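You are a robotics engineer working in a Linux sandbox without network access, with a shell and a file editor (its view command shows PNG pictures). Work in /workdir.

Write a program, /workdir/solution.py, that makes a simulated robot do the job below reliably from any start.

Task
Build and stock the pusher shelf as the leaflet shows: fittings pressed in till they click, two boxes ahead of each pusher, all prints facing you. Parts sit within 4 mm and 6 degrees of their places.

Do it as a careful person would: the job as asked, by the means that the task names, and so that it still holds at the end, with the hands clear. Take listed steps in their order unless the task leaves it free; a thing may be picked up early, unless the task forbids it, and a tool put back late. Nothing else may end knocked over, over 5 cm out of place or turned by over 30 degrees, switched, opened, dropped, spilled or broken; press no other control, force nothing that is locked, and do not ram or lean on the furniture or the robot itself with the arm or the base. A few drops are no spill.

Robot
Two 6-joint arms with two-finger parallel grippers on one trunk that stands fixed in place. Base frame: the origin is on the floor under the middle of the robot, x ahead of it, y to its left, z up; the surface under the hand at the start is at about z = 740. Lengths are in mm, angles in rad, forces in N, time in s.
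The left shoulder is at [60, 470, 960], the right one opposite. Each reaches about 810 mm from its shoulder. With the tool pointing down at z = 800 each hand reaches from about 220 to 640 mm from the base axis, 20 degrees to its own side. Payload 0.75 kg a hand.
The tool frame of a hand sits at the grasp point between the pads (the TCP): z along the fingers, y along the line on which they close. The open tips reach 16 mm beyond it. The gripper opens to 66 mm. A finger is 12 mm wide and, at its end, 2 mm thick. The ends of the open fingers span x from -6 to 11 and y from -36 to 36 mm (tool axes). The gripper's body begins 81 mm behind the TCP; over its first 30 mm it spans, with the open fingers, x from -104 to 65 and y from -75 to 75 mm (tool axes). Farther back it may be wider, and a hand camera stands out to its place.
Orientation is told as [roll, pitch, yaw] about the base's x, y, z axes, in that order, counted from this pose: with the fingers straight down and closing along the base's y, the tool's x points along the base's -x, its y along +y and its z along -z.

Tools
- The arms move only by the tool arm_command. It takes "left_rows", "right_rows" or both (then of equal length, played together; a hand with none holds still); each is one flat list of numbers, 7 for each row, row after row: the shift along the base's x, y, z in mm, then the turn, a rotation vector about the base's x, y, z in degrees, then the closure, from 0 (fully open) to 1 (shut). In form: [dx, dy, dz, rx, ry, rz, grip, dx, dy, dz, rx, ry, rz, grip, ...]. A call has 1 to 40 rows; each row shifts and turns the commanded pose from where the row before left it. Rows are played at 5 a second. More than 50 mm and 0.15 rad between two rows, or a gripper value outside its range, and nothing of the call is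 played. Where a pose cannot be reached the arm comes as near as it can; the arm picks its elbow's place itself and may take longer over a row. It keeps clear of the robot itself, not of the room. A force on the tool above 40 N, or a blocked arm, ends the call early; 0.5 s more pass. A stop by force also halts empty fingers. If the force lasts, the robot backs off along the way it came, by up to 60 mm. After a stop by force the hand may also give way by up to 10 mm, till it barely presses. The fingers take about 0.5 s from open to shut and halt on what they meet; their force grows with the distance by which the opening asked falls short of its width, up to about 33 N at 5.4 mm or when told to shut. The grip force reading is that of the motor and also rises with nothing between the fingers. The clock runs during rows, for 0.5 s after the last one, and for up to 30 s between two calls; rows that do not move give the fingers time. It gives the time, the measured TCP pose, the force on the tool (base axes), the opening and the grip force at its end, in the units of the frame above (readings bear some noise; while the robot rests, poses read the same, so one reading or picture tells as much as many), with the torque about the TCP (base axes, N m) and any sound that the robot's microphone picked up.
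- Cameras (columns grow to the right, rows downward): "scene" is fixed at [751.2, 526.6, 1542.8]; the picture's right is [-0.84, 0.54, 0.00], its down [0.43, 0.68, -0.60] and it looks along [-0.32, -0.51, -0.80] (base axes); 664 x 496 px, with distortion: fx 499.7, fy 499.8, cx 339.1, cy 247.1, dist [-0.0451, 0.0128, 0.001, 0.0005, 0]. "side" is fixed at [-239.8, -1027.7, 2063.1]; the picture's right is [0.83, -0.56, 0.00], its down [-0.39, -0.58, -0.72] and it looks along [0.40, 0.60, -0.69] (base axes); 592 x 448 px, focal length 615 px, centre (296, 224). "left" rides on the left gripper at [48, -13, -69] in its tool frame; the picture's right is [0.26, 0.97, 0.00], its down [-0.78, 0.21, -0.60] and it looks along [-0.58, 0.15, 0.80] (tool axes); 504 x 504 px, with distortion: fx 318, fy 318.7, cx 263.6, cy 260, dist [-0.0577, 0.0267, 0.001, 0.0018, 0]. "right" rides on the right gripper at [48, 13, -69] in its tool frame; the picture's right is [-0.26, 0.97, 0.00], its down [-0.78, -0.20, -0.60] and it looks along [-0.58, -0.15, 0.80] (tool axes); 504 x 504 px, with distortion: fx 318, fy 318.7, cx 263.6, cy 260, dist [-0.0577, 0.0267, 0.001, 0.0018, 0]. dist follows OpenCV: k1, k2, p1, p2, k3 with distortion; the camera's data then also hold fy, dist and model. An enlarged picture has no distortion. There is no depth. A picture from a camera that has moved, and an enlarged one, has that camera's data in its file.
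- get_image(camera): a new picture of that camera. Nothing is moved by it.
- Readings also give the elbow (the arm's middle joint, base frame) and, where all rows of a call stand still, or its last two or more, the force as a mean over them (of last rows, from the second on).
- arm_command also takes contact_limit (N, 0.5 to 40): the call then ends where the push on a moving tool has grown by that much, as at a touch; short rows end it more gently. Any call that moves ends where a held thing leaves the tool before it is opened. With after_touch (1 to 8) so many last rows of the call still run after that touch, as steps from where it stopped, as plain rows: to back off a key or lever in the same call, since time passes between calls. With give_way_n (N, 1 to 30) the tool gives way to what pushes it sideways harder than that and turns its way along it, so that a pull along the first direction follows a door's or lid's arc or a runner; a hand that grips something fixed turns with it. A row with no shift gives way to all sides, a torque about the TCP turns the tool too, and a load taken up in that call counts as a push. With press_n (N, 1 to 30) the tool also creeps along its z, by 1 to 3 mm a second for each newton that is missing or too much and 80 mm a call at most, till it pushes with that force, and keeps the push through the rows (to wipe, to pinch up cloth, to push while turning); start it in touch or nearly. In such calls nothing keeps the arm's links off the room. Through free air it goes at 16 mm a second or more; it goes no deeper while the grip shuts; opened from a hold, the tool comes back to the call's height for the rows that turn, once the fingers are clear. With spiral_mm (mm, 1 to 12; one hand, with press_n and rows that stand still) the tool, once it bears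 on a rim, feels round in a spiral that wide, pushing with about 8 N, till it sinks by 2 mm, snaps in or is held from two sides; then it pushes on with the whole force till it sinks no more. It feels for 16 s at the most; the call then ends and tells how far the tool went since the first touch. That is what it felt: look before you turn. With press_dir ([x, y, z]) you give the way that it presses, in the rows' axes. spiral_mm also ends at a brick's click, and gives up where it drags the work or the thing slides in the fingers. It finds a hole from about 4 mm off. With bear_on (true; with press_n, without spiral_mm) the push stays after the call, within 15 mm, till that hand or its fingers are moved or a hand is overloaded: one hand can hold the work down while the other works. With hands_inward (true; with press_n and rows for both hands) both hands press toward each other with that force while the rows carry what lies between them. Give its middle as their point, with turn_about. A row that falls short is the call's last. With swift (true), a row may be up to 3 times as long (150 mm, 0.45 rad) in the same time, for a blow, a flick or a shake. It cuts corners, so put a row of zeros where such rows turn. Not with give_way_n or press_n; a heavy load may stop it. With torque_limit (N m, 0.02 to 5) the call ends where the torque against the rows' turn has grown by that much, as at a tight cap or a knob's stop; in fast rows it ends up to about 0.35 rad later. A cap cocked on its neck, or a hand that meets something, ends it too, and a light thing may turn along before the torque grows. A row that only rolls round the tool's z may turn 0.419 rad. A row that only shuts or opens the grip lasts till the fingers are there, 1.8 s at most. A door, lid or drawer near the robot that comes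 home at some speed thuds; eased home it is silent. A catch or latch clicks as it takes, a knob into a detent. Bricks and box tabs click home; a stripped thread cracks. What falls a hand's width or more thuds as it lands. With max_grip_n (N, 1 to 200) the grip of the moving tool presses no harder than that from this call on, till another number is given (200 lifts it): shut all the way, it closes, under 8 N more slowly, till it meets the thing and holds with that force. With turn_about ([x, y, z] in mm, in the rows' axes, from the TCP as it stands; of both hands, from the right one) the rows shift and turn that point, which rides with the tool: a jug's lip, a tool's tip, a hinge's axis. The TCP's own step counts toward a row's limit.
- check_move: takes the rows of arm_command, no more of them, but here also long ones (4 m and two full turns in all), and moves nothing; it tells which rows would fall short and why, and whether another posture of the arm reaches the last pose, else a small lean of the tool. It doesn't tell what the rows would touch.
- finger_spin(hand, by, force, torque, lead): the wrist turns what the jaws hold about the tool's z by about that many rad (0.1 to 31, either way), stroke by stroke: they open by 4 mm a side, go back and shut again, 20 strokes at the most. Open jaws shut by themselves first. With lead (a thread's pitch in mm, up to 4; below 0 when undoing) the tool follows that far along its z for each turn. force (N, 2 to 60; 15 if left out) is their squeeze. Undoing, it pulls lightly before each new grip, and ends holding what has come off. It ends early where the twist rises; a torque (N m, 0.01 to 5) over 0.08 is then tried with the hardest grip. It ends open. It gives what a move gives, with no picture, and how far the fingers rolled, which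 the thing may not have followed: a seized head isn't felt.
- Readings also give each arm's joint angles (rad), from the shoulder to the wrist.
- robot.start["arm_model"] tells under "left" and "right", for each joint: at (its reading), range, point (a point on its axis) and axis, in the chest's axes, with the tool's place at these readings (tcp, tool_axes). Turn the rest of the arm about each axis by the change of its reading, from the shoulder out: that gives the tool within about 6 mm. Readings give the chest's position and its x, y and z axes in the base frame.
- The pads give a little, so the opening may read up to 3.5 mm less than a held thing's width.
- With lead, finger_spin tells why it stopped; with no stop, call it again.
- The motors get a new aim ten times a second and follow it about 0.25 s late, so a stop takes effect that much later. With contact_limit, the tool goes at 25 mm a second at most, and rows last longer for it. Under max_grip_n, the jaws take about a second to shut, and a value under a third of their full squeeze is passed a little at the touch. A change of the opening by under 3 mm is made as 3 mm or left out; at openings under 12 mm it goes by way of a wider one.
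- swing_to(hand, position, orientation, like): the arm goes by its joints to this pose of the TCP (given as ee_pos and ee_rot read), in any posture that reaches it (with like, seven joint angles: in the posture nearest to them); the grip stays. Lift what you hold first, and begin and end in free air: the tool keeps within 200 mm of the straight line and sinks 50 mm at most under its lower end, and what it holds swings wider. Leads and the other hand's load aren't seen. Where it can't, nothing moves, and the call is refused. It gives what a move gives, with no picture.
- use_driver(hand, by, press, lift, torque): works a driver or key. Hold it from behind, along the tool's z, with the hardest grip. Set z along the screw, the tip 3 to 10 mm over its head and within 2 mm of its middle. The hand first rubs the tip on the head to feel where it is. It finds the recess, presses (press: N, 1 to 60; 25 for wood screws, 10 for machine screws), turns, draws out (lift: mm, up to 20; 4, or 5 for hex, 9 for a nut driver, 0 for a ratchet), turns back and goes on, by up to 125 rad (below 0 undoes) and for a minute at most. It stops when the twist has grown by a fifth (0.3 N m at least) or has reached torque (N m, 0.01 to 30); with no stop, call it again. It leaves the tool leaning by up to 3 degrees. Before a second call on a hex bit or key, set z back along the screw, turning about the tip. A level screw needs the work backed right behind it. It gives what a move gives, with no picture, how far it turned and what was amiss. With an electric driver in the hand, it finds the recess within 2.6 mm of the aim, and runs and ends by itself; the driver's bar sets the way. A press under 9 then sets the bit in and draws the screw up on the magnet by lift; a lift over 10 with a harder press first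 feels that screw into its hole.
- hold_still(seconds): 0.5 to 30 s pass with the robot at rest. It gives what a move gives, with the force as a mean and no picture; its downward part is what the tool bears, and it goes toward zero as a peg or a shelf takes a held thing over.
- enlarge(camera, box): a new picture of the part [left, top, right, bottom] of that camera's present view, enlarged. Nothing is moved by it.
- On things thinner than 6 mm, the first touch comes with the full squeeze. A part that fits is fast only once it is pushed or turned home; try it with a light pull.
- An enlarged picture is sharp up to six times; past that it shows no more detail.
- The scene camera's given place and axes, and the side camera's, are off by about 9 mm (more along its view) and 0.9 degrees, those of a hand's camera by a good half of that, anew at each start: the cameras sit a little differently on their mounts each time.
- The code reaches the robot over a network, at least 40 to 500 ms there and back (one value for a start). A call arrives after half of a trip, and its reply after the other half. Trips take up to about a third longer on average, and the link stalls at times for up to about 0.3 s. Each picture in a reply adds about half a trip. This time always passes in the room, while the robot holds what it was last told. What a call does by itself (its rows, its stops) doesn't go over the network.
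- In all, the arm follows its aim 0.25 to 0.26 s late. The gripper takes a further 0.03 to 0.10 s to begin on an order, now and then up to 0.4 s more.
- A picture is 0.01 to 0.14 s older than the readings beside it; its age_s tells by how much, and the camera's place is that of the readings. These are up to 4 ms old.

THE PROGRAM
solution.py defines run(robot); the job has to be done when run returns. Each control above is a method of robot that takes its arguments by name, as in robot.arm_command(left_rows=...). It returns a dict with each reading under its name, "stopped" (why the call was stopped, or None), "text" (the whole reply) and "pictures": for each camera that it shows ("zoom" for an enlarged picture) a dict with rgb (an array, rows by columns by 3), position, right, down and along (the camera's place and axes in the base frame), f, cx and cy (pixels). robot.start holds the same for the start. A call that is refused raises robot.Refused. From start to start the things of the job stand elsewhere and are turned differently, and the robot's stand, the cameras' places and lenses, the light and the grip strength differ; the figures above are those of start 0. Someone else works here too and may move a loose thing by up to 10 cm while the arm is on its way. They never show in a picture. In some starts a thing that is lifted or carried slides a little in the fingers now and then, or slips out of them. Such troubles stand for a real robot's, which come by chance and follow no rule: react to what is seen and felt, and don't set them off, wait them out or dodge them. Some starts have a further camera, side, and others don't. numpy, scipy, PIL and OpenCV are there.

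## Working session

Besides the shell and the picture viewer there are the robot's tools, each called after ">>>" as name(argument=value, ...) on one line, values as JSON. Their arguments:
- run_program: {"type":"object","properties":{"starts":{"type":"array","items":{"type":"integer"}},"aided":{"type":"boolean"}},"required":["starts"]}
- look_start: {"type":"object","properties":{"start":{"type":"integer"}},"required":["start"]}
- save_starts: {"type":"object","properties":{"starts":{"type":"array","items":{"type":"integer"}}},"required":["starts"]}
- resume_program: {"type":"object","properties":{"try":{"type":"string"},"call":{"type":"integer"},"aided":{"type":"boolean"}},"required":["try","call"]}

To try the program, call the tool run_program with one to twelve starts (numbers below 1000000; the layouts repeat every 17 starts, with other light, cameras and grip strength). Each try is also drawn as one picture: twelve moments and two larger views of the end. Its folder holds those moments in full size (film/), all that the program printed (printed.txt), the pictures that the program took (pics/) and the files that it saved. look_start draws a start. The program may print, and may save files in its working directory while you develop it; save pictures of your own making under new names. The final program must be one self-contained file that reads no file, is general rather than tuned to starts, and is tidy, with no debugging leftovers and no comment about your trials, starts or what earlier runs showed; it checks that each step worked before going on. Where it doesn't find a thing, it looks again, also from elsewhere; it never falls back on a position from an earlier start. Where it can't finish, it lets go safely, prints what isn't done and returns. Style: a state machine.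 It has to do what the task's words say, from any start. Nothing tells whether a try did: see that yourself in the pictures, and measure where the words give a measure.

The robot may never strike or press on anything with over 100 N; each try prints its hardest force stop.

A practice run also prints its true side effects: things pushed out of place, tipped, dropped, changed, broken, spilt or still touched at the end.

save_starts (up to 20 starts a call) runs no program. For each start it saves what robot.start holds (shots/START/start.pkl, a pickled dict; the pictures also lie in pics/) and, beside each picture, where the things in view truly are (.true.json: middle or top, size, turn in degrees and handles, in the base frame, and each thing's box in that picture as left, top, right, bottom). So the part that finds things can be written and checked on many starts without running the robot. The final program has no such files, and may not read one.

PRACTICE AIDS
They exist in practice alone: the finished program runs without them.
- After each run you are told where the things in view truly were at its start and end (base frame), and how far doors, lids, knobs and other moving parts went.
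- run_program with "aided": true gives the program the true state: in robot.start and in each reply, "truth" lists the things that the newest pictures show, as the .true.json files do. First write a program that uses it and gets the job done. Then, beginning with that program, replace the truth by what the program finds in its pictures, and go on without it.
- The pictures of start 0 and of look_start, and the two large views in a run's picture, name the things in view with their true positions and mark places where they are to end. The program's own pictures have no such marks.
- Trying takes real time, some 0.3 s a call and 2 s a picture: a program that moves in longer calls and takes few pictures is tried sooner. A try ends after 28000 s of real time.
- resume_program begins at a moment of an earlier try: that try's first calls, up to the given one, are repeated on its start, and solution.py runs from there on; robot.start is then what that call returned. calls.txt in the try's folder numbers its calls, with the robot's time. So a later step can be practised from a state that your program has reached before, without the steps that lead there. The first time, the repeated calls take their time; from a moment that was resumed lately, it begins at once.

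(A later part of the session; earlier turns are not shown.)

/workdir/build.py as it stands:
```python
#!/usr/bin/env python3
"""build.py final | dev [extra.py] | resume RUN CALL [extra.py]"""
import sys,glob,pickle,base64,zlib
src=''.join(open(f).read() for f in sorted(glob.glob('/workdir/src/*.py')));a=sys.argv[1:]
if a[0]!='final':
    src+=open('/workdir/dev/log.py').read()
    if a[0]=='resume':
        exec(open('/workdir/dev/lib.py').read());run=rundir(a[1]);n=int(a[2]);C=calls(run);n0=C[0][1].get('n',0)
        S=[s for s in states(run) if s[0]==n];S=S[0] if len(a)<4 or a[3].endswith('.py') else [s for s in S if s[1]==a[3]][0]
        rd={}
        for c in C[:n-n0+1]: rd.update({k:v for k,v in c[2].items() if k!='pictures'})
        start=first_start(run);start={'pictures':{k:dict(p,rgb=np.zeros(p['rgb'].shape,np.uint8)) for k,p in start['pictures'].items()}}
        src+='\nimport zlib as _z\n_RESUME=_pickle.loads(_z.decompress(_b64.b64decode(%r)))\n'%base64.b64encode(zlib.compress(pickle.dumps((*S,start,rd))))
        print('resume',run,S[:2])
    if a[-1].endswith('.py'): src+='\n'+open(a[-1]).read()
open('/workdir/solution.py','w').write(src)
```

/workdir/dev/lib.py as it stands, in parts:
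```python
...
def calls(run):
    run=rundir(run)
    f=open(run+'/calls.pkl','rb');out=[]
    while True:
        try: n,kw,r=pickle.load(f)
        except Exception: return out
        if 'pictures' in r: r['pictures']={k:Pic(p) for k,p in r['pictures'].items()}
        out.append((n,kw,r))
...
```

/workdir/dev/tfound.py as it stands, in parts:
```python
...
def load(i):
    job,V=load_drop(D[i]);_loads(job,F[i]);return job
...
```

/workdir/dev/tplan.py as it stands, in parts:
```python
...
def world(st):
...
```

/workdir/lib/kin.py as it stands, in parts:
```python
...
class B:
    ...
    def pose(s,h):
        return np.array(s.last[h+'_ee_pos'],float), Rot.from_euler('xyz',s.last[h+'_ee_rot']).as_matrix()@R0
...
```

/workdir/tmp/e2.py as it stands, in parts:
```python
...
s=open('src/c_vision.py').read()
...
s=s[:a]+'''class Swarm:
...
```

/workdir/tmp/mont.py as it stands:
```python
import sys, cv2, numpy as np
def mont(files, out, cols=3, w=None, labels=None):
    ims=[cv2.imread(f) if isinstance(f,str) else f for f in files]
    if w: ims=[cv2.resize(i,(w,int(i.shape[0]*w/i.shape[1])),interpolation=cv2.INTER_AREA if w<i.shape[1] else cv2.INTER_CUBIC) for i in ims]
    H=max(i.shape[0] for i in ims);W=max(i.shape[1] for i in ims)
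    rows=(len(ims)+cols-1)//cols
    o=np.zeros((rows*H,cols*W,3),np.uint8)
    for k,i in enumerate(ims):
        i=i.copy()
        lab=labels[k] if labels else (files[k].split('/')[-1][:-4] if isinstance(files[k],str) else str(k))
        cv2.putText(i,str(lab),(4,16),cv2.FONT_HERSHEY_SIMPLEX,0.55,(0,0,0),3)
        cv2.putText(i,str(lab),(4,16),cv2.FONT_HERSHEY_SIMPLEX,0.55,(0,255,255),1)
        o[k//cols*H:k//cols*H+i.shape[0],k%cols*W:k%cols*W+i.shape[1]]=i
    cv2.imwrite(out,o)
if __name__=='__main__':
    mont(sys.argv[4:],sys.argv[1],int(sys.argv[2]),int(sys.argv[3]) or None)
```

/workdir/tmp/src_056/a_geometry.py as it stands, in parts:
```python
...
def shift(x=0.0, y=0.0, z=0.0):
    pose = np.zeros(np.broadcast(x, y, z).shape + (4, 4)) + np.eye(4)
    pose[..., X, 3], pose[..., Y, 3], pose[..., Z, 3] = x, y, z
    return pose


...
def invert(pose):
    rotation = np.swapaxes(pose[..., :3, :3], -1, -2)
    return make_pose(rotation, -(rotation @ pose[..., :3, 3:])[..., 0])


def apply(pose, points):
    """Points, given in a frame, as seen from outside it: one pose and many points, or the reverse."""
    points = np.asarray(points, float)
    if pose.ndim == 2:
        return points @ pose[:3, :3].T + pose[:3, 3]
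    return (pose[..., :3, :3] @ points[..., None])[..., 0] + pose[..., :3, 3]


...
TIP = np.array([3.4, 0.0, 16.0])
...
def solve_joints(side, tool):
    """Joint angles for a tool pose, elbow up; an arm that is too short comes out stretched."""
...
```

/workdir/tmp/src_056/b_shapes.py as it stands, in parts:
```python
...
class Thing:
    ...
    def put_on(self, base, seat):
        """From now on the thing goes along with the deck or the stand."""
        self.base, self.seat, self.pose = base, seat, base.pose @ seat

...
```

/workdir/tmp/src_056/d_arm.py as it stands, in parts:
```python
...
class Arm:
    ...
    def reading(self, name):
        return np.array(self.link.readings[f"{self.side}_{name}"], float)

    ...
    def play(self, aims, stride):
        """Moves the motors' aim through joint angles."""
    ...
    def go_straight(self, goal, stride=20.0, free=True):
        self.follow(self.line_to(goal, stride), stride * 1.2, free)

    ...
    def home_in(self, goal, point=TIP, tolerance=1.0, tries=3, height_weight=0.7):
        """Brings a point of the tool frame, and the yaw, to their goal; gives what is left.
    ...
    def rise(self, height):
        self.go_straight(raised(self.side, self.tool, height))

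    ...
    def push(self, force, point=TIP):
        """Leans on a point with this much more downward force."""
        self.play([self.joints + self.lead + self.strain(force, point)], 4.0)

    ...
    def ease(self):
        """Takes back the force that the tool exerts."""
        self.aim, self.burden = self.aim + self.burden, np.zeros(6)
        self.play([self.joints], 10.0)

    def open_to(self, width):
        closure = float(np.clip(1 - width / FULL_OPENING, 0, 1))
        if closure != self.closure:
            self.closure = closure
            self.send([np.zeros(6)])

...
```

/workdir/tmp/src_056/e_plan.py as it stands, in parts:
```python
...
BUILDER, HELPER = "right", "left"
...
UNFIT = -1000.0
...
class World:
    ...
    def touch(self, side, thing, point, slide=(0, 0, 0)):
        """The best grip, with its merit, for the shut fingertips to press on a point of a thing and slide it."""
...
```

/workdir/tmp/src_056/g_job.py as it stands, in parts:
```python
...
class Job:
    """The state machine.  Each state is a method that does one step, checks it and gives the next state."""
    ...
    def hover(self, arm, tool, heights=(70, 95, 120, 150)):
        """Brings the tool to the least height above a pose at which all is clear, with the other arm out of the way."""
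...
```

View /workdir/tmp/b.png

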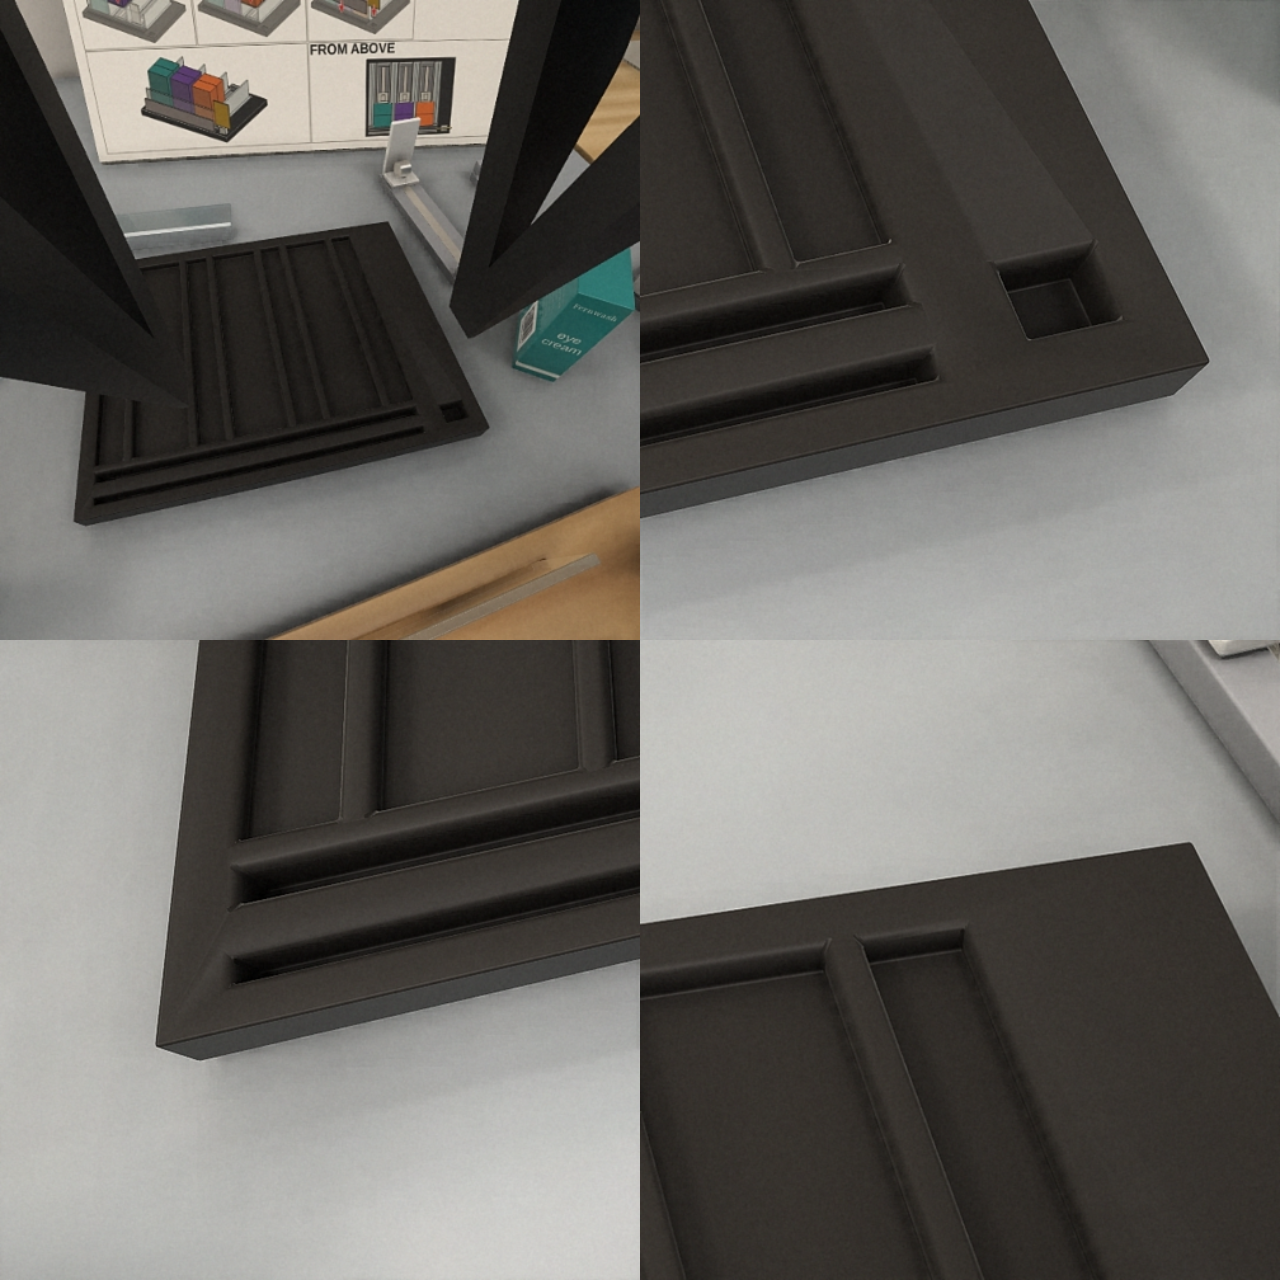

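```bash
cd /workdir; python3 - <<'E'
import cv2,numpy as np
fs=[f'runs/002_start0/pics/00{n}_zoom.png' for n in range(1,9)]+[f'runs/003_start0/pics/00{n}_zoom.png' for n in (4,5,6,8)]
ims=[cv2.resize(cv2.imread(f),(330,330)) for f in fs]
cv2.imwrite('tmp/b.png',np.vstack([np.hstack(ims[i:i+4]) for i in (0,4,8)]))
E
```

```text
(no output)
```

View /workdir/tmp/b.png

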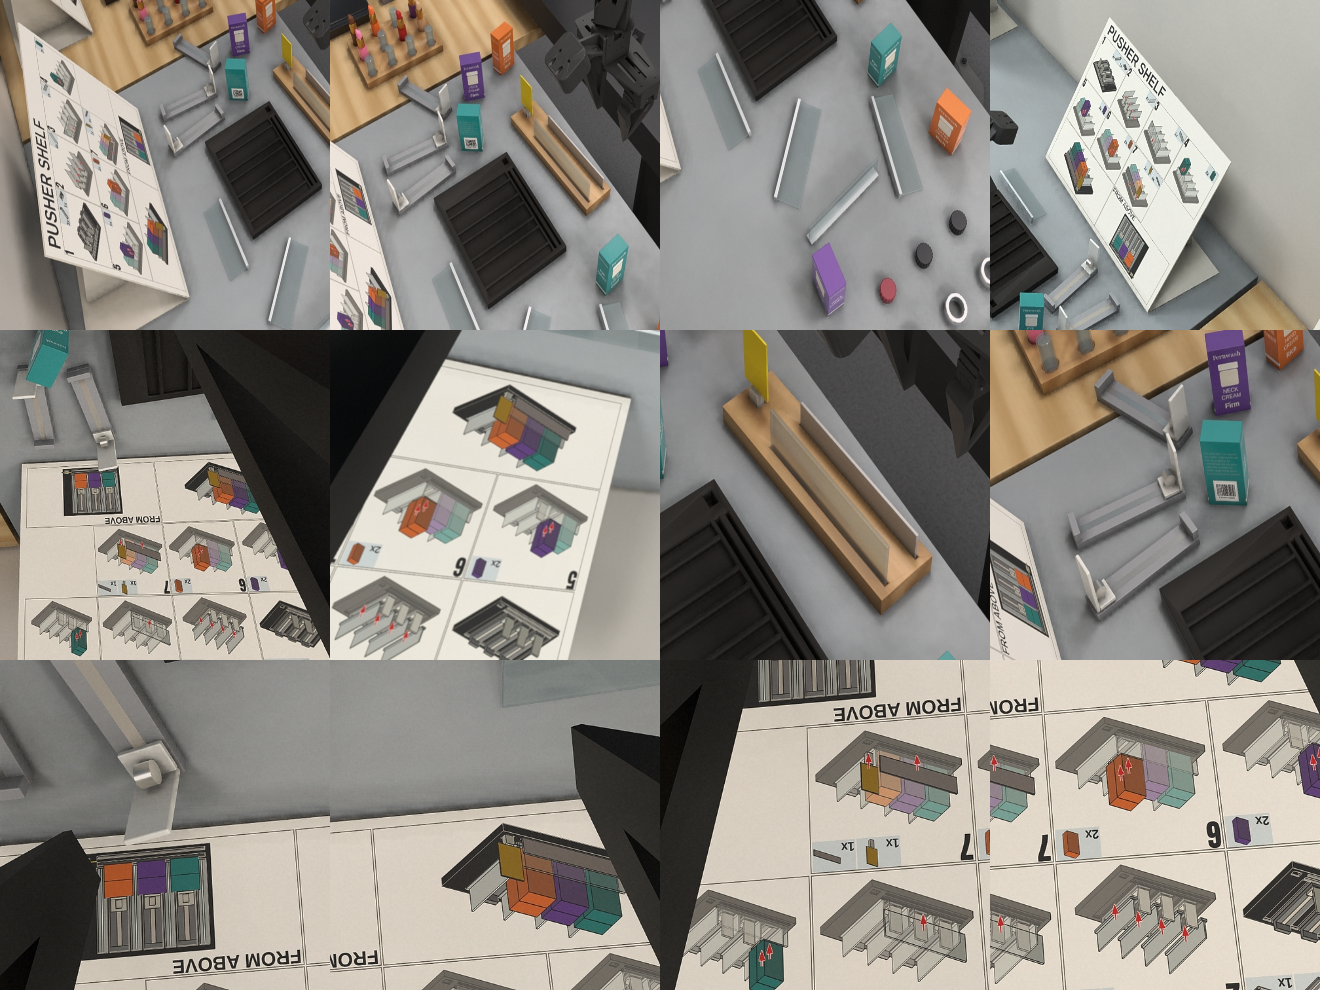

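```bash
cd /workdir; python3 - <<'E'
import json,glob
f=sorted(glob.glob('shots/0/pics/*scene*.true.json')+glob.glob('shots/0/*scene*.true.json'))[0]
T=json.load(open(f));T=T if isinstance(T,list) else list(T.values())[0]
seen=set()
for t in T:
    if t['name'] not in seen: seen.add(t['name']);print({k:v for k,v in t.items() if k!='box'})
E
for k in fence flag strip; do echo == $k; awk "/reach $k/{f=1} f&&/fit_in/{g=1} g{print} g&&/step_done/{exit}" runs/056_start120/log.txt | grep -v "try\|measure" | cut -c1-130 | head -34; done; tail -22 runs/036_start0/printed.txt | cut -c1-120
```

```text
== fence
[586 t=1121] fit_in 
    591 home_in 4 moves left [-0.6 -0.1  0.3]
      sight [ 2.4 -0.2 14.5 -0.3  0.  -0.6]
    596 home_in 3 moves left [ 0.3  0.1 -0.9]
      sight [ 1.7 -1.3 14.6 -0.2  0.1 -0.1]
    600 push F [1.6 2.1 5.3] tip [ 430.9 -151.7  785.9]
    601 push F [ 2.3  2.9 10.7] tip [ 431.  -151.7  785.7]
    602 push F [ 6.2  5.3 12.6] tip [ 431.1 -151.3  785.2]
    603 push F [ 6.1  6.1 18.2] tip [ 431.1 -151.6  785.1]
    604 push F [ 6.   7.9 22.4] tip [ 431.1 -151.6  785. ]
    605 push F [ 6.7  7.8 27. ] tip [ 431.1 -151.7  785.1]
    606 push F [ 6.1  9.8 29.9] tip [ 430.9 -151.7  784.9]
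    607 ease F [-0.2 -1.5  0.8] tip [ 431.5 -151.4  785.9]
      sight [0.3 0.6 2.8 1.2 0.7 0.2]
[612 t=1166] press_home 
    615 home_in 0 moves left [-0.3 -1.5 -0.2]
    617 push F [0.1 1.6 9.1] tip [429.  -89.3 803.5]
    618 push F [ 1.3  1.  14.3] tip [428.8 -89.6 803.4]
    619 push F [ 0.7  1.1 18.7] tip [428.7 -89.9 803.1]
      heard snap
    620 push F [ 4.8  5.4 18. ] tip [428.4 -89.9 802.4]
    621 ease F [-1.1 -0.8  1.9] tip [428.5 -89.7 802.5]
[622 t=1188] step_done 
== flag
[1000 t=1892] fit_in 
    1003 home_in 2 moves left [-0.1 -0.1  0.6]
      sight [ 2.4  1.2 11.5  0.6 -1.1 -0.2]
    1010 home_in 4 moves left [0.7 0.8 0.9]
      sight [ 0.7 -0.9 11.3 -1.   1.  -0.7]
    1014 push F [-0.3 -0.6  5.4] tip [ 427.5 -209.1  762.8]
    1015 push F [ 2.6  2.4 11.5] tip [ 427.6 -209.1  762.5]
    1016 push F [ 2.5  1.1 15.8] tip [ 427.6 -209.2  762.3]
      heard snap
    1017 push F [ 1.8  1.9 18.2] tip [ 427.3 -209.1  761.5]
    1018 ease F [ 0.9  1.9 -4.9] tip [ 427.2 -208.9  761.6]
[1021 t=1926] step_done 
== strip
[936 t=1777] fit_in 
    938 home_in 1 moves left [ 0.4  0.3 -0.4]
      sight [ 1.9 -2.  13.6 12.8 -0.3 -0.2]
    943 home_in 3 moves left [-0.5 -0.4 -0.6]
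      sight [-0.2 -1.4 14.  13.   0.2  0.1]
    947 push F [-5.7 -4.  13.3] tip [ 415.3 -145.6  775. ]
    948 ease F [-0.3  0.8 -1.5] tip [ 415.1 -145.7  774.7]
      sight [-0.9  1.3  7.  14.   1.6 -0.2]
    954 home_in 2 moves left [-0.4 -0.  -0.7]
      sight [ 0.8 -2.6 13.9 12.7  0.4  0.1]
    958 push F [-4.  -3.1 12.3] tip [ 414.4 -145.6  773.5]
    959 ease F [0.  0.4 0.3] tip [ 414.4 -145.6  773.2]
      sight [ 0.1  1.8  4.4 14.   0.2 -0.3]
[965 t=1825] check 
      sight [-0.6  1.7  1.4  6.1  0.   0.1]
[970 t=1834] press_home 
    974 home_in 0 moves left [ 0.4 -1.2  0.6]
    976 push F [-0.5 -0.1 11.8] tip [421.3 -90.4 788.1]
    977 ease F [-2.1 -2.6  0.9] tip [421.5 -89.7 788.5]
[978 t=1853] check 
      sight [-0.6  1.4  1.4  1.8 -0.1 -0. ]
[983 t=1861] step_done 
[ 98.09 -74.61  84.22] [1.7 0.4 4.4]
[ 98.48 -73.99  84.02] [ 1.4 -0.4 10. ]
[ 98.7 -73.7  83.6] [-3.2 -2.8 15. ] 0.8
[ 98.6 -73.6  83.5] [-1.8 -3.5 21.1] 0.8
[ 98.7 -73.5  83.5] [-1.7 -4.4 21.7] 0.8
[ 98.7 -73.1  83.2] [ 0.2 -1.  30.1] 0.8
   14 {'right hand out of reach, approached as far as the arm can': 'row 12 (row 12: the arm would meet the other arm; s
fine [  5.9  -0.4 -19.8   0.5] [ 0.   2.5 -5.   0. ] [-0.1 -0.6 -2.8  0.1] [-1.5 -0.9 -1.8 -0.1] [-0.2 -0.1 -0.1]
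[-14.88 -77.99  46.76] [-1.8 -3.2  1.4] 0.0 ([-14.4, -79.8, 23.0], 0, 4)
[-14.88 -78.36  44.86] [1.8 1.7 1.7] 0.0 ([-14.4, -79.8, 23.0], 0, 4)
[-13.84 -78.73  42.46] [-2.4 -3.4  5.8] 0.0 ([-14.4, -79.8, 23.0], 0, 4)
[-13.66 -80.05  42.37] [-0.9 -1.  10.1] 0.0 ([-14.4, -79.8, 23.0], 0, 2)
[-13.68 -79.71  42.27] [ 1.4  3.2 15.5] 0.0 ([-14.4, -79.8, 23.0], 0, 3)
[-14.01 -82.01  41.97] [ 0.8  2.6 18.7] 0.0 ([-14.4, -80.8, 23.0], 0, 2)
[-13.87 -83.44  41.76] [-2.2 -0.2 20.7] 0.0 ([-14.4, -81.8, 23.0], 0, 6)
[-13.68 -84.15  41.66] [-0.5  0.4 24.9] 0.0 ([-14.4, -81.8, 23.0], 0, 6)
[-13.73 -84.74  41.48] [-4.8 -3.6 29.3] 0.0 ([-14.4, -81.8, 23.0], 0, 8)
[-13.64 -84.88  41.38] [-2.6 -2.2 33.1] 0.0 ([-13.4, -81.8, 23.0], 0, 8)
[-13.62 -85.13  41.28] [-5.1 -5.6 35.9] 0.0 ([-13.4, -82.8, 23.0], 0, 8)
   40 {'stopped': 'stopped in row 2 (right hand): the force on the tool passed its limit at 40 N (the reading'}
[-12.31 -84.32  42.17] [ 0.9 -0.5  0.4] 0.0 ([-14.4, -80.8, 23.0], 0, 3)Traceback (most recent call last):
  File "<stdin>", line 5, in <module>
TypeError: 'float' object is not iterable
```

```bash
cd /workdir; export OMP_NUM_THREADS=1 OPENBLAS_NUM_THREADS=1; python3 - <<'E'
exec(open('/workdir/dev/lib.py').read())
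C=calls('055_start107')
for c in C[::-1]:
    if c[2].get('truth'):
        T=c[2]['truth'];print(c[0],type(T))
        T=T if isinstance(T,list) else list(T.values())
        seen=set()
        for t in T:
            if isinstance(t,dict) and t['name'] not in seen: seen.add(t['name']);print({k:v for k,v in t.items() if k!='box'})
        break
E
cat dev/endtruth.py
```

```text
arm_command <class 'list'>
{'name': 'pusher shelf deck', 'centre': [577.0, -187.0, 748.0], 'size': [228.0, 177.0, 16.0], 'yaw': -91.0, 'tilt': 0, 'foot_top_z': [740.0, 756.0]}
{'name': 'eye cream box', 'centre': [526.0, -116.0, 801.0], 'size': [48.0, 28.0, 82.0], 'yaw': -91.0, 'tilt': 0, 'foot_top_z': [760.0, 842.0]}
{'name': 'neck cream box', 'centre': [525.0, -174.0, 801.0], 'size': [48.0, 28.0, 82.0], 'yaw': -91.0, 'tilt': 0, 'foot_top_z': [760.0, 842.0]}
{'name': 'hand cream box', 'centre': [523.0, -229.0, 801.0], 'size': [48.0, 28.0, 82.0], 'yaw': -92.0, 'tilt': 0, 'foot_top_z': [760.0, 842.0]}
{'name': 'price strip', 'centre': [496.0, -171.0, 764.0], 'size': [180.0, 3.0, 36.0], 'yaw': -91.0, 'tilt': 4, 'foot_top_z': [746.0, 782.0]}
{'name': 'lane divider', 'centre': [584.0, -258.0, 773.0], 'size': [14.0, 140.0, 44.0], 'yaw': -92.0, 'tilt': 0, 'foot_top_z': [751.0, 795.0]}
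{'name': 'front fence', 'centre': [509.0, -172.0, 773.0], 'size': [180.0, 4.0, 55.0], 'yaw': -91.0, 'tilt': 0, 'foot_top_z': [745.0, 800.0]}
{'name': 'pusher track', 'centre': [586.0, -174.0, 762.0], 'size': [30.0, 140.0, 21.0], 'yaw': -91.0, 'tilt': 0, 'foot_top_z': [751.0, 772.0]}
exec(open('/workdir/dev/lib.py').read())
for run in sys.argv[1:]:
    C=calls(os.path.basename(run));T=[c[2]['truth'] for c in C if c[2].get('truth') and c[0]=='arm_command'][-1]
    print(os.path.basename(run),len(T),[(t['name'].split()[-1 if 'cream' not in t['name'] else 0],t['tilt'],t['centre'][2]) for t in T if t['tilt']])
```

```bash
cd /workdir; export OMP_NUM_THREADS=1 OPENBLAS_NUM_THREADS=1; cat > tmp/e_strip.py <<'E'
def _exp(self):
    thing, arm, deck = self.plan.thing, self.builder, self.world.deck
    def tell(tag):
        r = self.link.readings; T = {t['name']: t for t in r.get('truth', [])}; s = T.get('price strip'); d = T.get('pusher shelf deck')
        print(tag, 'tip', apply(invert(deck.pose) @ arm.tool, TIP), 'F', arm.reading('contact_force'), s and (s['tilt'], s['centre'], s['foot_top_z']), d and d['centre'][:2], 'CLICK' * (self.link.clicks > c0))
    c0 = self.link.clicks
    thing.put_on(deck, self.plan.step.seat)
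    for aside, force in ((0, 22), (0, 33), (45, 33), (-45, 33)):
        grip = self.world.touch(BUILDER, thing, np.array([aside, 0, 36.0]))
        if grip.merit < UNFIT / 2:
            print('no touch', aside); continue
        try:
            self.hover(arm, thing.pose @ grip.pose, (35, 60, 90))
            arm.open_to(0)
            arm.go_straight(shift(z=16) @ thing.pose @ grip.pose, 12.0)
            arm.home_in(shift(z=10) @ thing.pose @ grip.pose, tolerance=1.0, tries=3)
            arm.go_straight(thing.pose @ grip.pose, 5.0, free=False); tell('touch %d' % aside)
            for _ in range(9):
                if arm.reading('contact_force')[Z] > force - 2: break
                arm.push(4); tell('  push')
            for step in (1.5, 1.5, 1.5, 1.5, -1.5, -1.5, -1.5, -1.5, -1.5, -1.5):
                arm.play([arm.aim + arm.offsets + solve_joints(BUILDER, shift(*step * deck.pose[:3, Y]) @ arm.tool) - arm.joints], 4.0); tell('  sweep %+.1f' % step)
            arm.ease()
        except Trouble as e:
            print(str(e)[:80]); tell('  stop')
        arm.rise(60); tell('up')
        if self.link.clicks > c0: break
    return None
Job.step_done = _exp
E
./build.py resume 056_start120 983 step_done tmp/e_strip.py
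```

```text
resume /workdir/runs/056_start120 (983, 'step_done')
```

>>> resume_program(try="056_start120", call=983, aided=true)

```text
start 120: the program ran to its end; ended at 1973 s after 72 calls; force stops 2, the hardest at 44 N; side effects: none; picture: runs/057_start120/film.png
truly, at the start (base frame, mm): pusher shelf deck middle [503.0, 118.0, 748.0], turned -88.0 degrees; eye cream box middle [415.0, 391.0, 781.0], turned 82.0 degrees; eye cream box middle [410.0, -163.0, 781.0], turned 177.0 degrees; neck cream box middle [308.0, 331.0, 781.0], turned 152.0 degrees; neck cream box middle [291.0, -79.0, 781.0], turned -126.0 degrees; hand cream box middle [626.0, 361.0, 781.0], turned 167.0 degrees; hand cream box middle [398.0, -114.0, 781.0], turned 2.0 degrees; price strip middle [331.0, 148.0, 764.0], turned -92.0 degrees; lane divider middle [597.0, 297.0, 762.0], turned -91.0 degrees; lane divider middle [644.0, 133.0, 745.0], turned 4.0 degrees; lane divider middle [636.0, 480.0, 745.0], turned 80.0 degrees; lane divider middle [318.0, 461.0, 745.0], turned 54.0 degrees; front fence middle [371.0, 146.0, 771.0], turned -92.0 degrees; pusher track middle [534.0, -51.0, 750.0], turned -98.0 degrees; pusher track middle [586.0, -121.0, 750.0], turned 84.0 degrees; pusher track middle [567.0, -235.0, 751.0], turned -126.0 degrees
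truly, at the end (base frame, mm): pusher shelf deck middle [496.0, -108.0, 748.0], turned -90.0 degrees; eye cream box middle [443.0, -39.0, 801.0], turned -90.0 degrees; eye cream box middle [471.0, -36.0, 801.0], turned -90.0 degrees; neck cream box middle [443.0, -95.0, 801.0], turned -90.0 degrees; neck cream box middle [471.0, -93.0, 801.0], turned -90.0 degrees; hand cream box middle [443.0, -150.0, 801.0], turned -90.0 degrees; hand cream box middle [471.0, -152.0, 801.0], turned -90.0 degrees; price strip middle [414.0, -94.0, 764.0], turned -90.0 degrees; lane divider middle [504.0, -178.0, 773.0], turned 90.0 degrees; lane divider middle [504.0, -122.0, 773.0], turned 90.0 degrees; lane divider middle [504.0, -66.0, 773.0], turned 90.0 degrees; lane divider middle [504.0, -10.0, 773.0], turned -90.0 degrees; front fence middle [427.0, -95.0, 773.0], turned -90.0 degrees; pusher track middle [504.0, -150.0, 762.0], turned -90.0 degrees; pusher track middle [504.0, -38.0, 762.0], turned -90.0 degrees; pusher track middle [504.0, -94.0, 762.0], turned -90.0 degrees
, 764.0], [746.0, 782.0]) [496.0, -109.0] 
  push tip [ 32.8 -76.4  43.9] F [-3.7 -7.3 39.2] (2, [414.0, -94.0, 764.0], [746.0, 782.0]) [496.0, -109.0] 
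the right arm was stopped: stopped in row 2 (right hand): the force on the tool 
  stop tip [ 32.5 -76.9  44.4] F [-1.3 -2.   2. ] (5, [414.0, -94.0, 764.0], [746.0, 782.0]) [496.0, -108.0] 
up tip [ 26.2 -73.4 114.7] F [-0.7  0.  -3.5] (4, [414.0, -94.0, 764.0], [746.0, 782.0]) [496.0, -108.0] 
touch -45 tip [-56.3 -76.6  45.4] F [-2.5 -3.7  4.5] (5, [414.0, -94.0, 764.0], [746.0, 782.0]) [496.0, -108.0] 
  push tip [-57.7 -76.4  45.2] F [-1.5 -3.6  7.9] (6, [414.0, -94.0, 764.0], [746.0, 782.0]) [496.0, -108.0] 
  push tip [-58.2 -76.6  45.1] F [ 0.5 -1.  11.1] (6, [414.0, -94.0, 764.0], [746.0, 782.0]) [496.0, -108.0] 
  push tip [-58.8 -76.6  44.9] F [ 1.3 -0.9 15.6] (7, [413.0, -94.0, 764.0], [746.0, 782.0]) [496.0, -108.0] 
  push tip [-58.3 -76.4  44.2] F [ 1.4 -2.4 19.9] (9, [413.0, -94.0, 764.0], [746.0, 782.0]) [496.0, -108.0] 
  push tip [-58.8 -76.3  44.1] F [ 1.3  0.2 24. ] (9, [413.0, -94.0, 764.0], [745.0, 782.0]) [496.0, -108.0] 
  push tip [-59.1 -76.3  44. ] F [ 1.7 -0.5 31.4] (10, [413.0, -94.0, 764.0], [745.0, 782.0]) [496.0, -108.0] 
  sweep +1.5 tip [-59.8 -76.2  44. ] F [ 0.7 -0.6 29.9] (10, [413.0, -94.0, 764.0], [745.0, 782.0]) [496.0, -108.0] 
  sweep +1.5 tip [-60.4 -76.2  44. ] F [-0.9 -1.9 28.9] (10, [413.0, -94.0, 764.0], [745.0, 782.0]) [496.0, -108.0] 
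  sweep +1.5 tip [-61.3 -76.3  43.7] F [-1.7 -3.5 27.4] (10, [413.0, -94.0, 764.0], [745.0, 782.0]) [496.0, -108.0] 
  sweep +1.5 tip [-61.8 -76.3  43.7] F [-2.4 -3.  28.8] (10, [413.0, -94.0, 764.0], [745.0, 782.0]) [496.0, -108.0] 
  sweep -1.5 tip [-61.9 -76.3  43.7] F [-1.4 -2.2 28.1] (10, [413.0, -94.0, 764.0], [745.0, 782.0]) [496.0, -108.0] 
  sweep -1.5 tip [-62.1 -76.1  43.8] F [ 0.1 -0.8 27. ] (10, [413.0, -94.0, 764.0], [745.0, 782.0]) [496.0, -108.0] 
  sweep -1.5 tip [-62.1 -76.2  43.8] F [ 1.2  1.  28.7] (10, [413.0, -94.0, 764.0], [745.0, 782.0]) [496.0, -108.0] 
  sweep -1.5 tip [-62.1 -76.2  43.8] F [ 3.   1.2 27.2] (10, [413.0, -94.0, 764.0], [745.0, 782.0]) [496.0, -108.0] 
  sweep -1.5 tip [-62.  -76.1  43.9] F [ 3.3  1.2 26.3] (10, [413.0, -94.0, 764.0], [745.0, 782.0]) [496.0, -108.0] 
  sweep -1.5 tip [-61.6 -76.2  44. ] F [ 4.3  1.9 25.7] (10, [413.0, -94.0, 764.0], [745.0, 782.0]) [496.0, -108.0] 
up tip [-62.3 -74.9 105.8] F [ 1.   0.2 -3.2] (4, [414.0, -94.0, 764.0], [746.0, 782.0]) [496.0, -108.0]
```

```bash
cd /workdir; cut -c1-125 runs/057_start120/printed.txt | head -48
```

```text
touch 0 tip [-11.6 -76.8  47.1] F [-4.3 -4.   6. ] (2, [416.0, -94.0, 764.0], [746.0, 782.0]) [496.0, -109.0] 
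  push tip [-12.5 -76.4  46.6] F [-5.  -4.6 12. ] (2, [416.0, -94.0, 764.0], [746.0, 782.0]) [496.0, -109.0] 
  push tip [-12.4 -76.2  46.3] F [-8.1 -6.4 18.1] (2, [416.0, -94.0, 764.0], [746.0, 782.0]) [496.0, -109.0] 
  push tip [-12.8 -76.2  46.2] F [-4.2 -5.3 21. ] (2, [416.0, -94.0, 764.0], [746.0, 782.0]) [496.0, -109.0] 
  sweep +1.5 tip [-12.8 -76.1  46.2] F [-6.1 -6.6 21.3] (2, [416.0, -94.0, 764.0], [746.0, 782.0]) [496.0, -109.0] 
  sweep +1.5 tip [-12.9 -76.1  46. ] F [-9.1 -9.6 22.4] (2, [416.0, -94.0, 764.0], [746.0, 782.0]) [496.0, -109.0] 
  sweep +1.5 tip [-12.9 -76.3  46.3] F [-9.2 -8.9 24.5] (3, [416.0, -94.0, 764.0], [746.0, 782.0]) [496.0, -109.0] 
  sweep +1.5 tip [-13.5 -76.3  46.1] F [-12.2  -9.5  24.8] (3, [416.0, -94.0, 764.0], [746.0, 782.0]) [496.0, -109.0] 
  sweep -1.5 tip [-13.7 -76.2  46.1] F [-10.9  -9.9  23.6] (3, [416.0, -94.0, 764.0], [746.0, 782.0]) [496.0, -109.0] 
  sweep -1.5 tip [-13.8 -76.2  46.1] F [-9.1 -8.2 24.3] (3, [416.0, -94.0, 764.0], [746.0, 782.0]) [496.0, -109.0] 
  sweep -1.5 tip [-13.8 -76.3  46.1] F [-8.  -6.1 20.8] (3, [416.0, -94.0, 764.0], [746.0, 782.0]) [496.0, -109.0] 
  sweep -1.5 tip [-13.8 -76.3  46.2] F [-6.1 -4.2 21.4] (3, [416.0, -94.0, 764.0], [746.0, 782.0]) [496.0, -109.0] 
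  sweep -1.5 tip [-13.7 -76.4  46.2] F [-4.2 -2.9 19.4] (3, [416.0, -94.0, 764.0], [746.0, 782.0]) [496.0, -109.0] 
  sweep -1.5 tip [-13.7 -76.6  46.3] F [-0.7 -0.8 18. ] (3, [416.0, -94.0, 764.0], [746.0, 782.0]) [496.0, -109.0] 
up tip [-13.2 -76.3 107.4] F [ 0.2 -0.2 -3.2] (0, [415.0, -94.0, 764.0], [746.0, 782.0]) [496.0, -109.0] 
touch 0 tip [-12.2 -76.8  47.1] F [-4.7 -4.   6.1] (2, [416.0, -94.0, 764.0], [746.0, 782.0]) [496.0, -109.0] 
  push tip [-12.4 -76.5  46.7] F [-4.5 -4.5 12. ] (3, [416.0, -94.0, 764.0], [746.0, 782.0]) [496.0, -109.0] 
  push tip [-13.4 -76.4  46.5] F [-2.2 -2.6 14.1] (3, [416.0, -94.0, 764.0], [746.0, 782.0]) [496.0, -109.0] 
  push tip [-13.4 -76.2  46.3] F [-4.7 -4.8 20.1] (3, [416.0, -94.0, 764.0], [746.0, 782.0]) [496.0, -109.0] 
  push tip [-13.3 -76.2  46.3] F [-3.7 -6.  24.4] (3, [416.0, -94.0, 764.0], [746.0, 782.0]) [496.0, -109.0] 
  push tip [-13.3 -76.2  46.1] F [-3.9 -5.8 28.8] (3, [416.0, -94.0, 764.0], [746.0, 782.0]) [496.0, -109.0] 
  push tip [-13.4 -76.   46.2] F [-5.4 -7.5 35.6] (3, [416.0, -94.0, 764.0], [746.0, 782.0]) [496.0, -109.0] 
  sweep +1.5 tip [-13.5 -75.9  46.1] F [-9.2 -9.3 37. ] (3, [416.0, -94.0, 764.0], [746.0, 782.0]) [496.0, -109.0] 
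  sweep +1.5 tip [-13.5 -75.9  46.1] F [ -8.5 -10.4  36.9] (3, [416.0, -94.0, 764.0], [746.0, 782.0]) [496.0, -109.0] 
the right arm was stopped: stopped in row 2 (right hand): the force on the tool 
  stop tip [-14.2 -76.4  46.8] F [-1.9 -0.5  2.9] (3, [416.0, -94.0, 764.0], [746.0, 782.0]) [496.0, -109.0] 
up tip [-18.9 -74.2 115.8] F [-0.2 -0.6 -2.4] (0, [415.0, -94.0, 764.0], [746.0, 782.0]) [496.0, -109.0] 
touch 45 tip [ 33.  -77.1  45.3] F [-0.8 -2.3  3.3] (3, [414.0, -94.0, 764.0], [746.0, 782.0]) [496.0, -109.0] 
  push tip [ 33.  -77.   45.1] F [-1.7 -3.6  7.4] (3, [414.0, -94.0, 764.0], [746.0, 782.0]) [496.0, -109.0] 
  push tip [ 32.9 -76.7  44.9] F [-3.7 -3.8 12.5] (2, [415.0, -94.0, 764.0], [746.0, 782.0]) [496.0, -109.0] 
  push tip [ 32.9 -76.8  44.8] F [-1.7 -5.1 16.2] (2, [414.0, -94.0, 764.0], [746.0, 782.0]) [496.0, -109.0] 
  push tip [ 32.8 -76.7  44.4] F [-3.5 -4.8 23.8] (2, [414.0, -94.0, 764.0], [746.0, 782.0]) [496.0, -109.0] 
  push tip [ 32.9 -76.7  44.3] F [-1.7 -4.8 26.9] (2, [414.0, -94.0, 764.0], [746.0, 782.0]) [496.0, -109.0] 
  push tip [ 32.8 -76.7  44.2] F [-2.1 -5.1 30.6] (3, [414.0, -94.0, 764.0], [746.0, 782.0]) [496.0, -109.0] 
  push tip [ 32.8 -76.4  43.9] F [-3.7 -7.3 39.2] (2, [414.0, -94.0, 764.0], [746.0, 782.0]) [496.0, -109.0] 
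the right arm was stopped: stopped in row 2 (right hand): the force on the tool 
  stop tip [ 32.5 -76.9  44.4] F [-1.3 -2.   2. ] (5, [414.0, -94.0, 764.0], [746.0, 782.0]) [496.0, -108.0] 
up tip [ 26.2 -73.4 114.7] F [-0.7  0.  -3.5] (4, [414.0, -94.0, 764.0], [746.0, 782.0]) [496.0, -108.0] 
touch -45 tip [-56.3 -76.6  45.4] F [-2.5 -3.7  4.5] (5, [414.0, -94.0, 764.0], [746.0, 782.0]) [496.0, -108.0] 
  push tip [-57.7 -76.4  45.2] F [-1.5 -3.6  7.9] (6, [414.0, -94.0, 764.0], [746.0, 782.0]) [496.0, -108.0] 
  push tip [-58.2 -76.6  45.1] F [ 0.5 -1.  11.1] (6, [414.0, -94.0, 764.0], [746.0, 782.0]) [496.0, -108.0] 
  push tip [-58.8 -76.6  44.9] F [ 1.3 -0.9 15.6] (7, [413.0, -94.0, 764.0], [746.0, 782.0]) [496.0, -108.0] 
  push tip [-58.3 -76.4  44.2] F [ 1.4 -2.4 19.9] (9, [413.0, -94.0, 764.0], [746.0, 782.0]) [496.0, -108.0] 
  push tip [-58.8 -76.3  44.1] F [ 1.3  0.2 24. ] (9, [413.0, -94.0, 764.0], [745.0, 782.0]) [496.0, -108.0] 
  push tip [-59.1 -76.3  44. ] F [ 1.7 -0.5 31.4] (10, [413.0, -94.0, 764.0], [745.0, 782.0]) [496.0, -108.0] 
  sweep +1.5 tip [-59.8 -76.2  44. ] F [ 0.7 -0.6 29.9] (10, [413.0, -94.0, 764.0], [745.0, 782.0]) [496.0, -108.0] 
  sweep +1.5 tip [-60.4 -76.2  44. ] F [-0.9 -1.9 28.9] (10, [413.0, -94.0, 764.0], [745.0, 782.0]) [496.0, -108.0] 
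  sweep +1.5 tip [-61.3 -76.3  43.7] F [-1.7 -3.5 27.4] (10, [413.0, -94.0, 764.0], [745.0, 782.0]) [496.0, -108.0] 
```

```bash
cd /workdir; ./build.py final; awk '{l=length($0)} l>120{a++} l>130{b++} l>140{c++} END{print a,b,c,NR}' solution.py; grep -n "#" solution.py | grep -v -- "----" | cut -c1-170; awk 'length($0)>132{print FILENAME":"FNR": "$0}' src/*.py; python3 - <<'E'
import ast,re,collections
s=open('/workdir/solution.py').read();t=ast.parse(s)
names=collections.Counter(re.findall(r'[A-Za-z_]\w*',s))
for n in ast.walk(t):
    if isinstance(n,(ast.FunctionDef,ast.ClassDef)) and names[n.name]<2: print('unused def',n.name)
    if isinstance(n,ast.Name) and isinstance(n.ctx,ast.Store) and names[n.id]<2: print('unused name',n.id,n.lineno)
    if isinstance(n,ast.FunctionDef):
        used={x.id for x in ast.walk(n) if isinstance(x,ast.Name) and isinstance(x.ctx,ast.Load)}
        for x in ast.walk(n):
            if isinstance(x,ast.Name) and isinstance(x.ctx,ast.Store) and x.id not in used and x.id!='_': print('unused local',n.name,x.id)
        for a in n.args.args:
            if a.arg not in used and a.arg!='self': print('unused arg',n.name,a.arg)
E
```

```text
95 34 9 2589
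1365:    # -- single poses and ways between them
1454:    # -- grips
1504:    # -- whole transfers
1642:    # -- the deck's place
1780:# Pale and clear things are easily imagined in other things' edges, so more is asked of them.
1783:# Viewpoints of the left arm, mirrored for the right: x, y, azimuth, elevation, distance and roll.
1910:    # -- finding things
1994:# How the helper best looks at a part that goes in: azimuth, elevation and distance.
1996:# How high over its seat a fitting may be let go, and how hard a part is pressed in the fingers and under them.
2029:    # -- moving about
2085:    # -- states: getting to know the table
2172:    # -- states: bringing a part
2331:    # -- states: building a part in
2525:    # -- states: after a trouble, and at the end
src/b_shapes.py:174:                                  for x, look in zip((-56.1, 0, 56.1), BOX_LOOKS.values())]), "pale", tipped(X, 90, -90), hull=STRIP),
src/b_shapes.py:209:         heights, *flat = (np.sort(self.shape.hull.at(pose).corners()[..., Z]) for pose in (shift(z=-TABLE) @ self.pose, *self.shape.rests))
src/b_shapes.py:270:                                            (X, 8.2, [-109.9], (-20, 5, 30)), (Y, 25.7, TRACK_X, [-75.6]), (Y, 9.5, TRACK_X, [83.8]))],
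src/b_shapes.py:272:               *from_both_faces(Y, 3.5, X, 0, [(0, -65.2, 40, -8)]), *from_both_faces(Z, 9, X, 0, along_y(4.5, -15, 10, 35), merit=-8),
src/c_vision.py:80:         signed = np.maximum(*((slope * way[:, None]).sum(-1) for way in (unit(step), unit(tint) * (norm(tint) > 0.2)[:, None]))).clip(0)
src/c_vision.py:144:             found.append(((moved * normal).sum(-1).T / 1e-3, offsets, strengths, blur, norm(step), np.full(len(step), i * len(things) + j)))
src/c_vision.py:147:         belief, strict = (strengths ** 2 / (strengths ** 2 + least ** 2) for least in (faint, np.maximum(faint, 0.12 * contrast[:, None])))
src/c_vision.py:205:                 values = sample(hues(view.image)[hue].astype(np.float32), view.project(points)) if hue else self.edges(view.colours(points))
src/c_vision.py:481:             start, end = (view.pixels((points @ local[:, :3, :3].swapaxes(1, 2) + local[:, None, :3, 3]).astype(np.float32)) for points in self.ends)
src/c_vision.py:517:             steps = random.normal(0, (*(2 + 6 * length), *(0.03 + 0.15 * length)), (len(parents), 6)) * random.uniform(0, blur, (len(parents), 1))
src/c_vision.py:521:             poses = self.fittest(brood[np.arange(0, len(brood), self.BROOD) + scores.argmax(1)], scores.max(1), int(110 * blur ** 2))
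src/e_plan.py:148:         tried = np.array(list(itertools.product((0, -15, 15, -30, 30, -50, 50), (0, -10, 10, -20, 20), (0, -50, 50, 110), (0, -35, 35))))
src/e_plan.py:261:             for pose in self.spots(thing, thing.pose[Z, :3], self.obstacles(thing) + keep_out, (side, BUILDER if seats else side))[:400]:
src/e_plan.py:264:                     score = min(score, max(self.best_grip(thing, seat, self.pick_scores(BUILDER, thing, pose, seat))[0] for seat in seats))
src/e_plan.py:308:         joints = {side: solve_joints(side, (poses @ grip.pose)[:, None] @ shift(z=np.array([0, -70]))) for side, grip in grips.items()}
src/e_plan.py:347:                           for other, give, _, first in self.handovers(thing, BUILDER, self.good_grips(thing, picks[BUILDER], 40), [(12, middle)])]
src/e_plan.py:397:         efforts = np.array([600 if self.best_pick(thing, thing.pose) < UNFIT / 2 else 50 if thing.kind == "track" else 110 for thing in loose])
src/e_plan.py:415:         options = [(pivot, end) for pivot in pivots for end in sorted(ends, key=lambda end: length(pivot, end))[:60 // len(pivots) + 2]]
src/f_eyes.py:98:                 and thing not in self.world.holders and thing.hull.gap(hulls, 80) < 80 and any(view.shows(thing.hull.corners()).any() for view in views)]
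src/f_eyes.py:156:         strays = [thing for kind in wanted if propped for thing in Swarm(views, kind, world.things, world.random).search(region.mean(0), 14)]
src/f_eyes.py:159:             least = LEAST_MERIT.get(thing.kind, 0.5) * 0.9 * 0.85 ** self.misses[thing.kind] if thing in strays else LEAST_MERIT.get(thing.kind, 0)
src/f_eyes.py:173:             if len(shown) > 1 and self.measure(shown, self.landmarks(shown, thing), NEAR)[thing] * (0.5 + likeness(shown, thing)) < SURE:
src/f_eyes.py:180:         found = [rival.pose for merit, rival in candidates(chart, "slab" if base is world.deck else "stand", [np.eye(4)], 3) if merit > FOUND]
src/f_eyes.py:199:             return sum((view.shows(card) & hues(view.image)["yellow"][tuple(view.project(card).astype(int).clip(0, 500).T[::-1])]).sum()
src/g_job.py:38:                 state = self.recover if self.troubles < self.TROUBLES + 4 else self.report if state == self.give_up else self.give_up
src/g_job.py:91:         return np.array(viewpoints) + self.world.random.normal(0, (25, 25, 15, 5, 15, 10), np.shape(viewpoints)) * (self.troubles > 0)
src/g_job.py:152:             views = self.tour(self.varied(CLOSE_VIEWS), self.focus, sorted(SIGN, key=lambda side: norm(SHOULDER[side][:2] - self.focus))[:1])
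src/g_job.py:278:                 arm.go_straight(pose @ shift(*tips[:2], floor + 1.5) @ turn(Z, lead) @ shift(*-gripped - (0, 0, TABLE)) @ grip.pose, 10.0)
src/g_job.py:429:             if (heights.mean() if thing.kind == "track" else heights.max()) < ENTERED[thing.kind] and norm((seen - target)[:2, 3]) < 4.5:
unused def __add__
unused def __getitem__
unused arg outline scene
```

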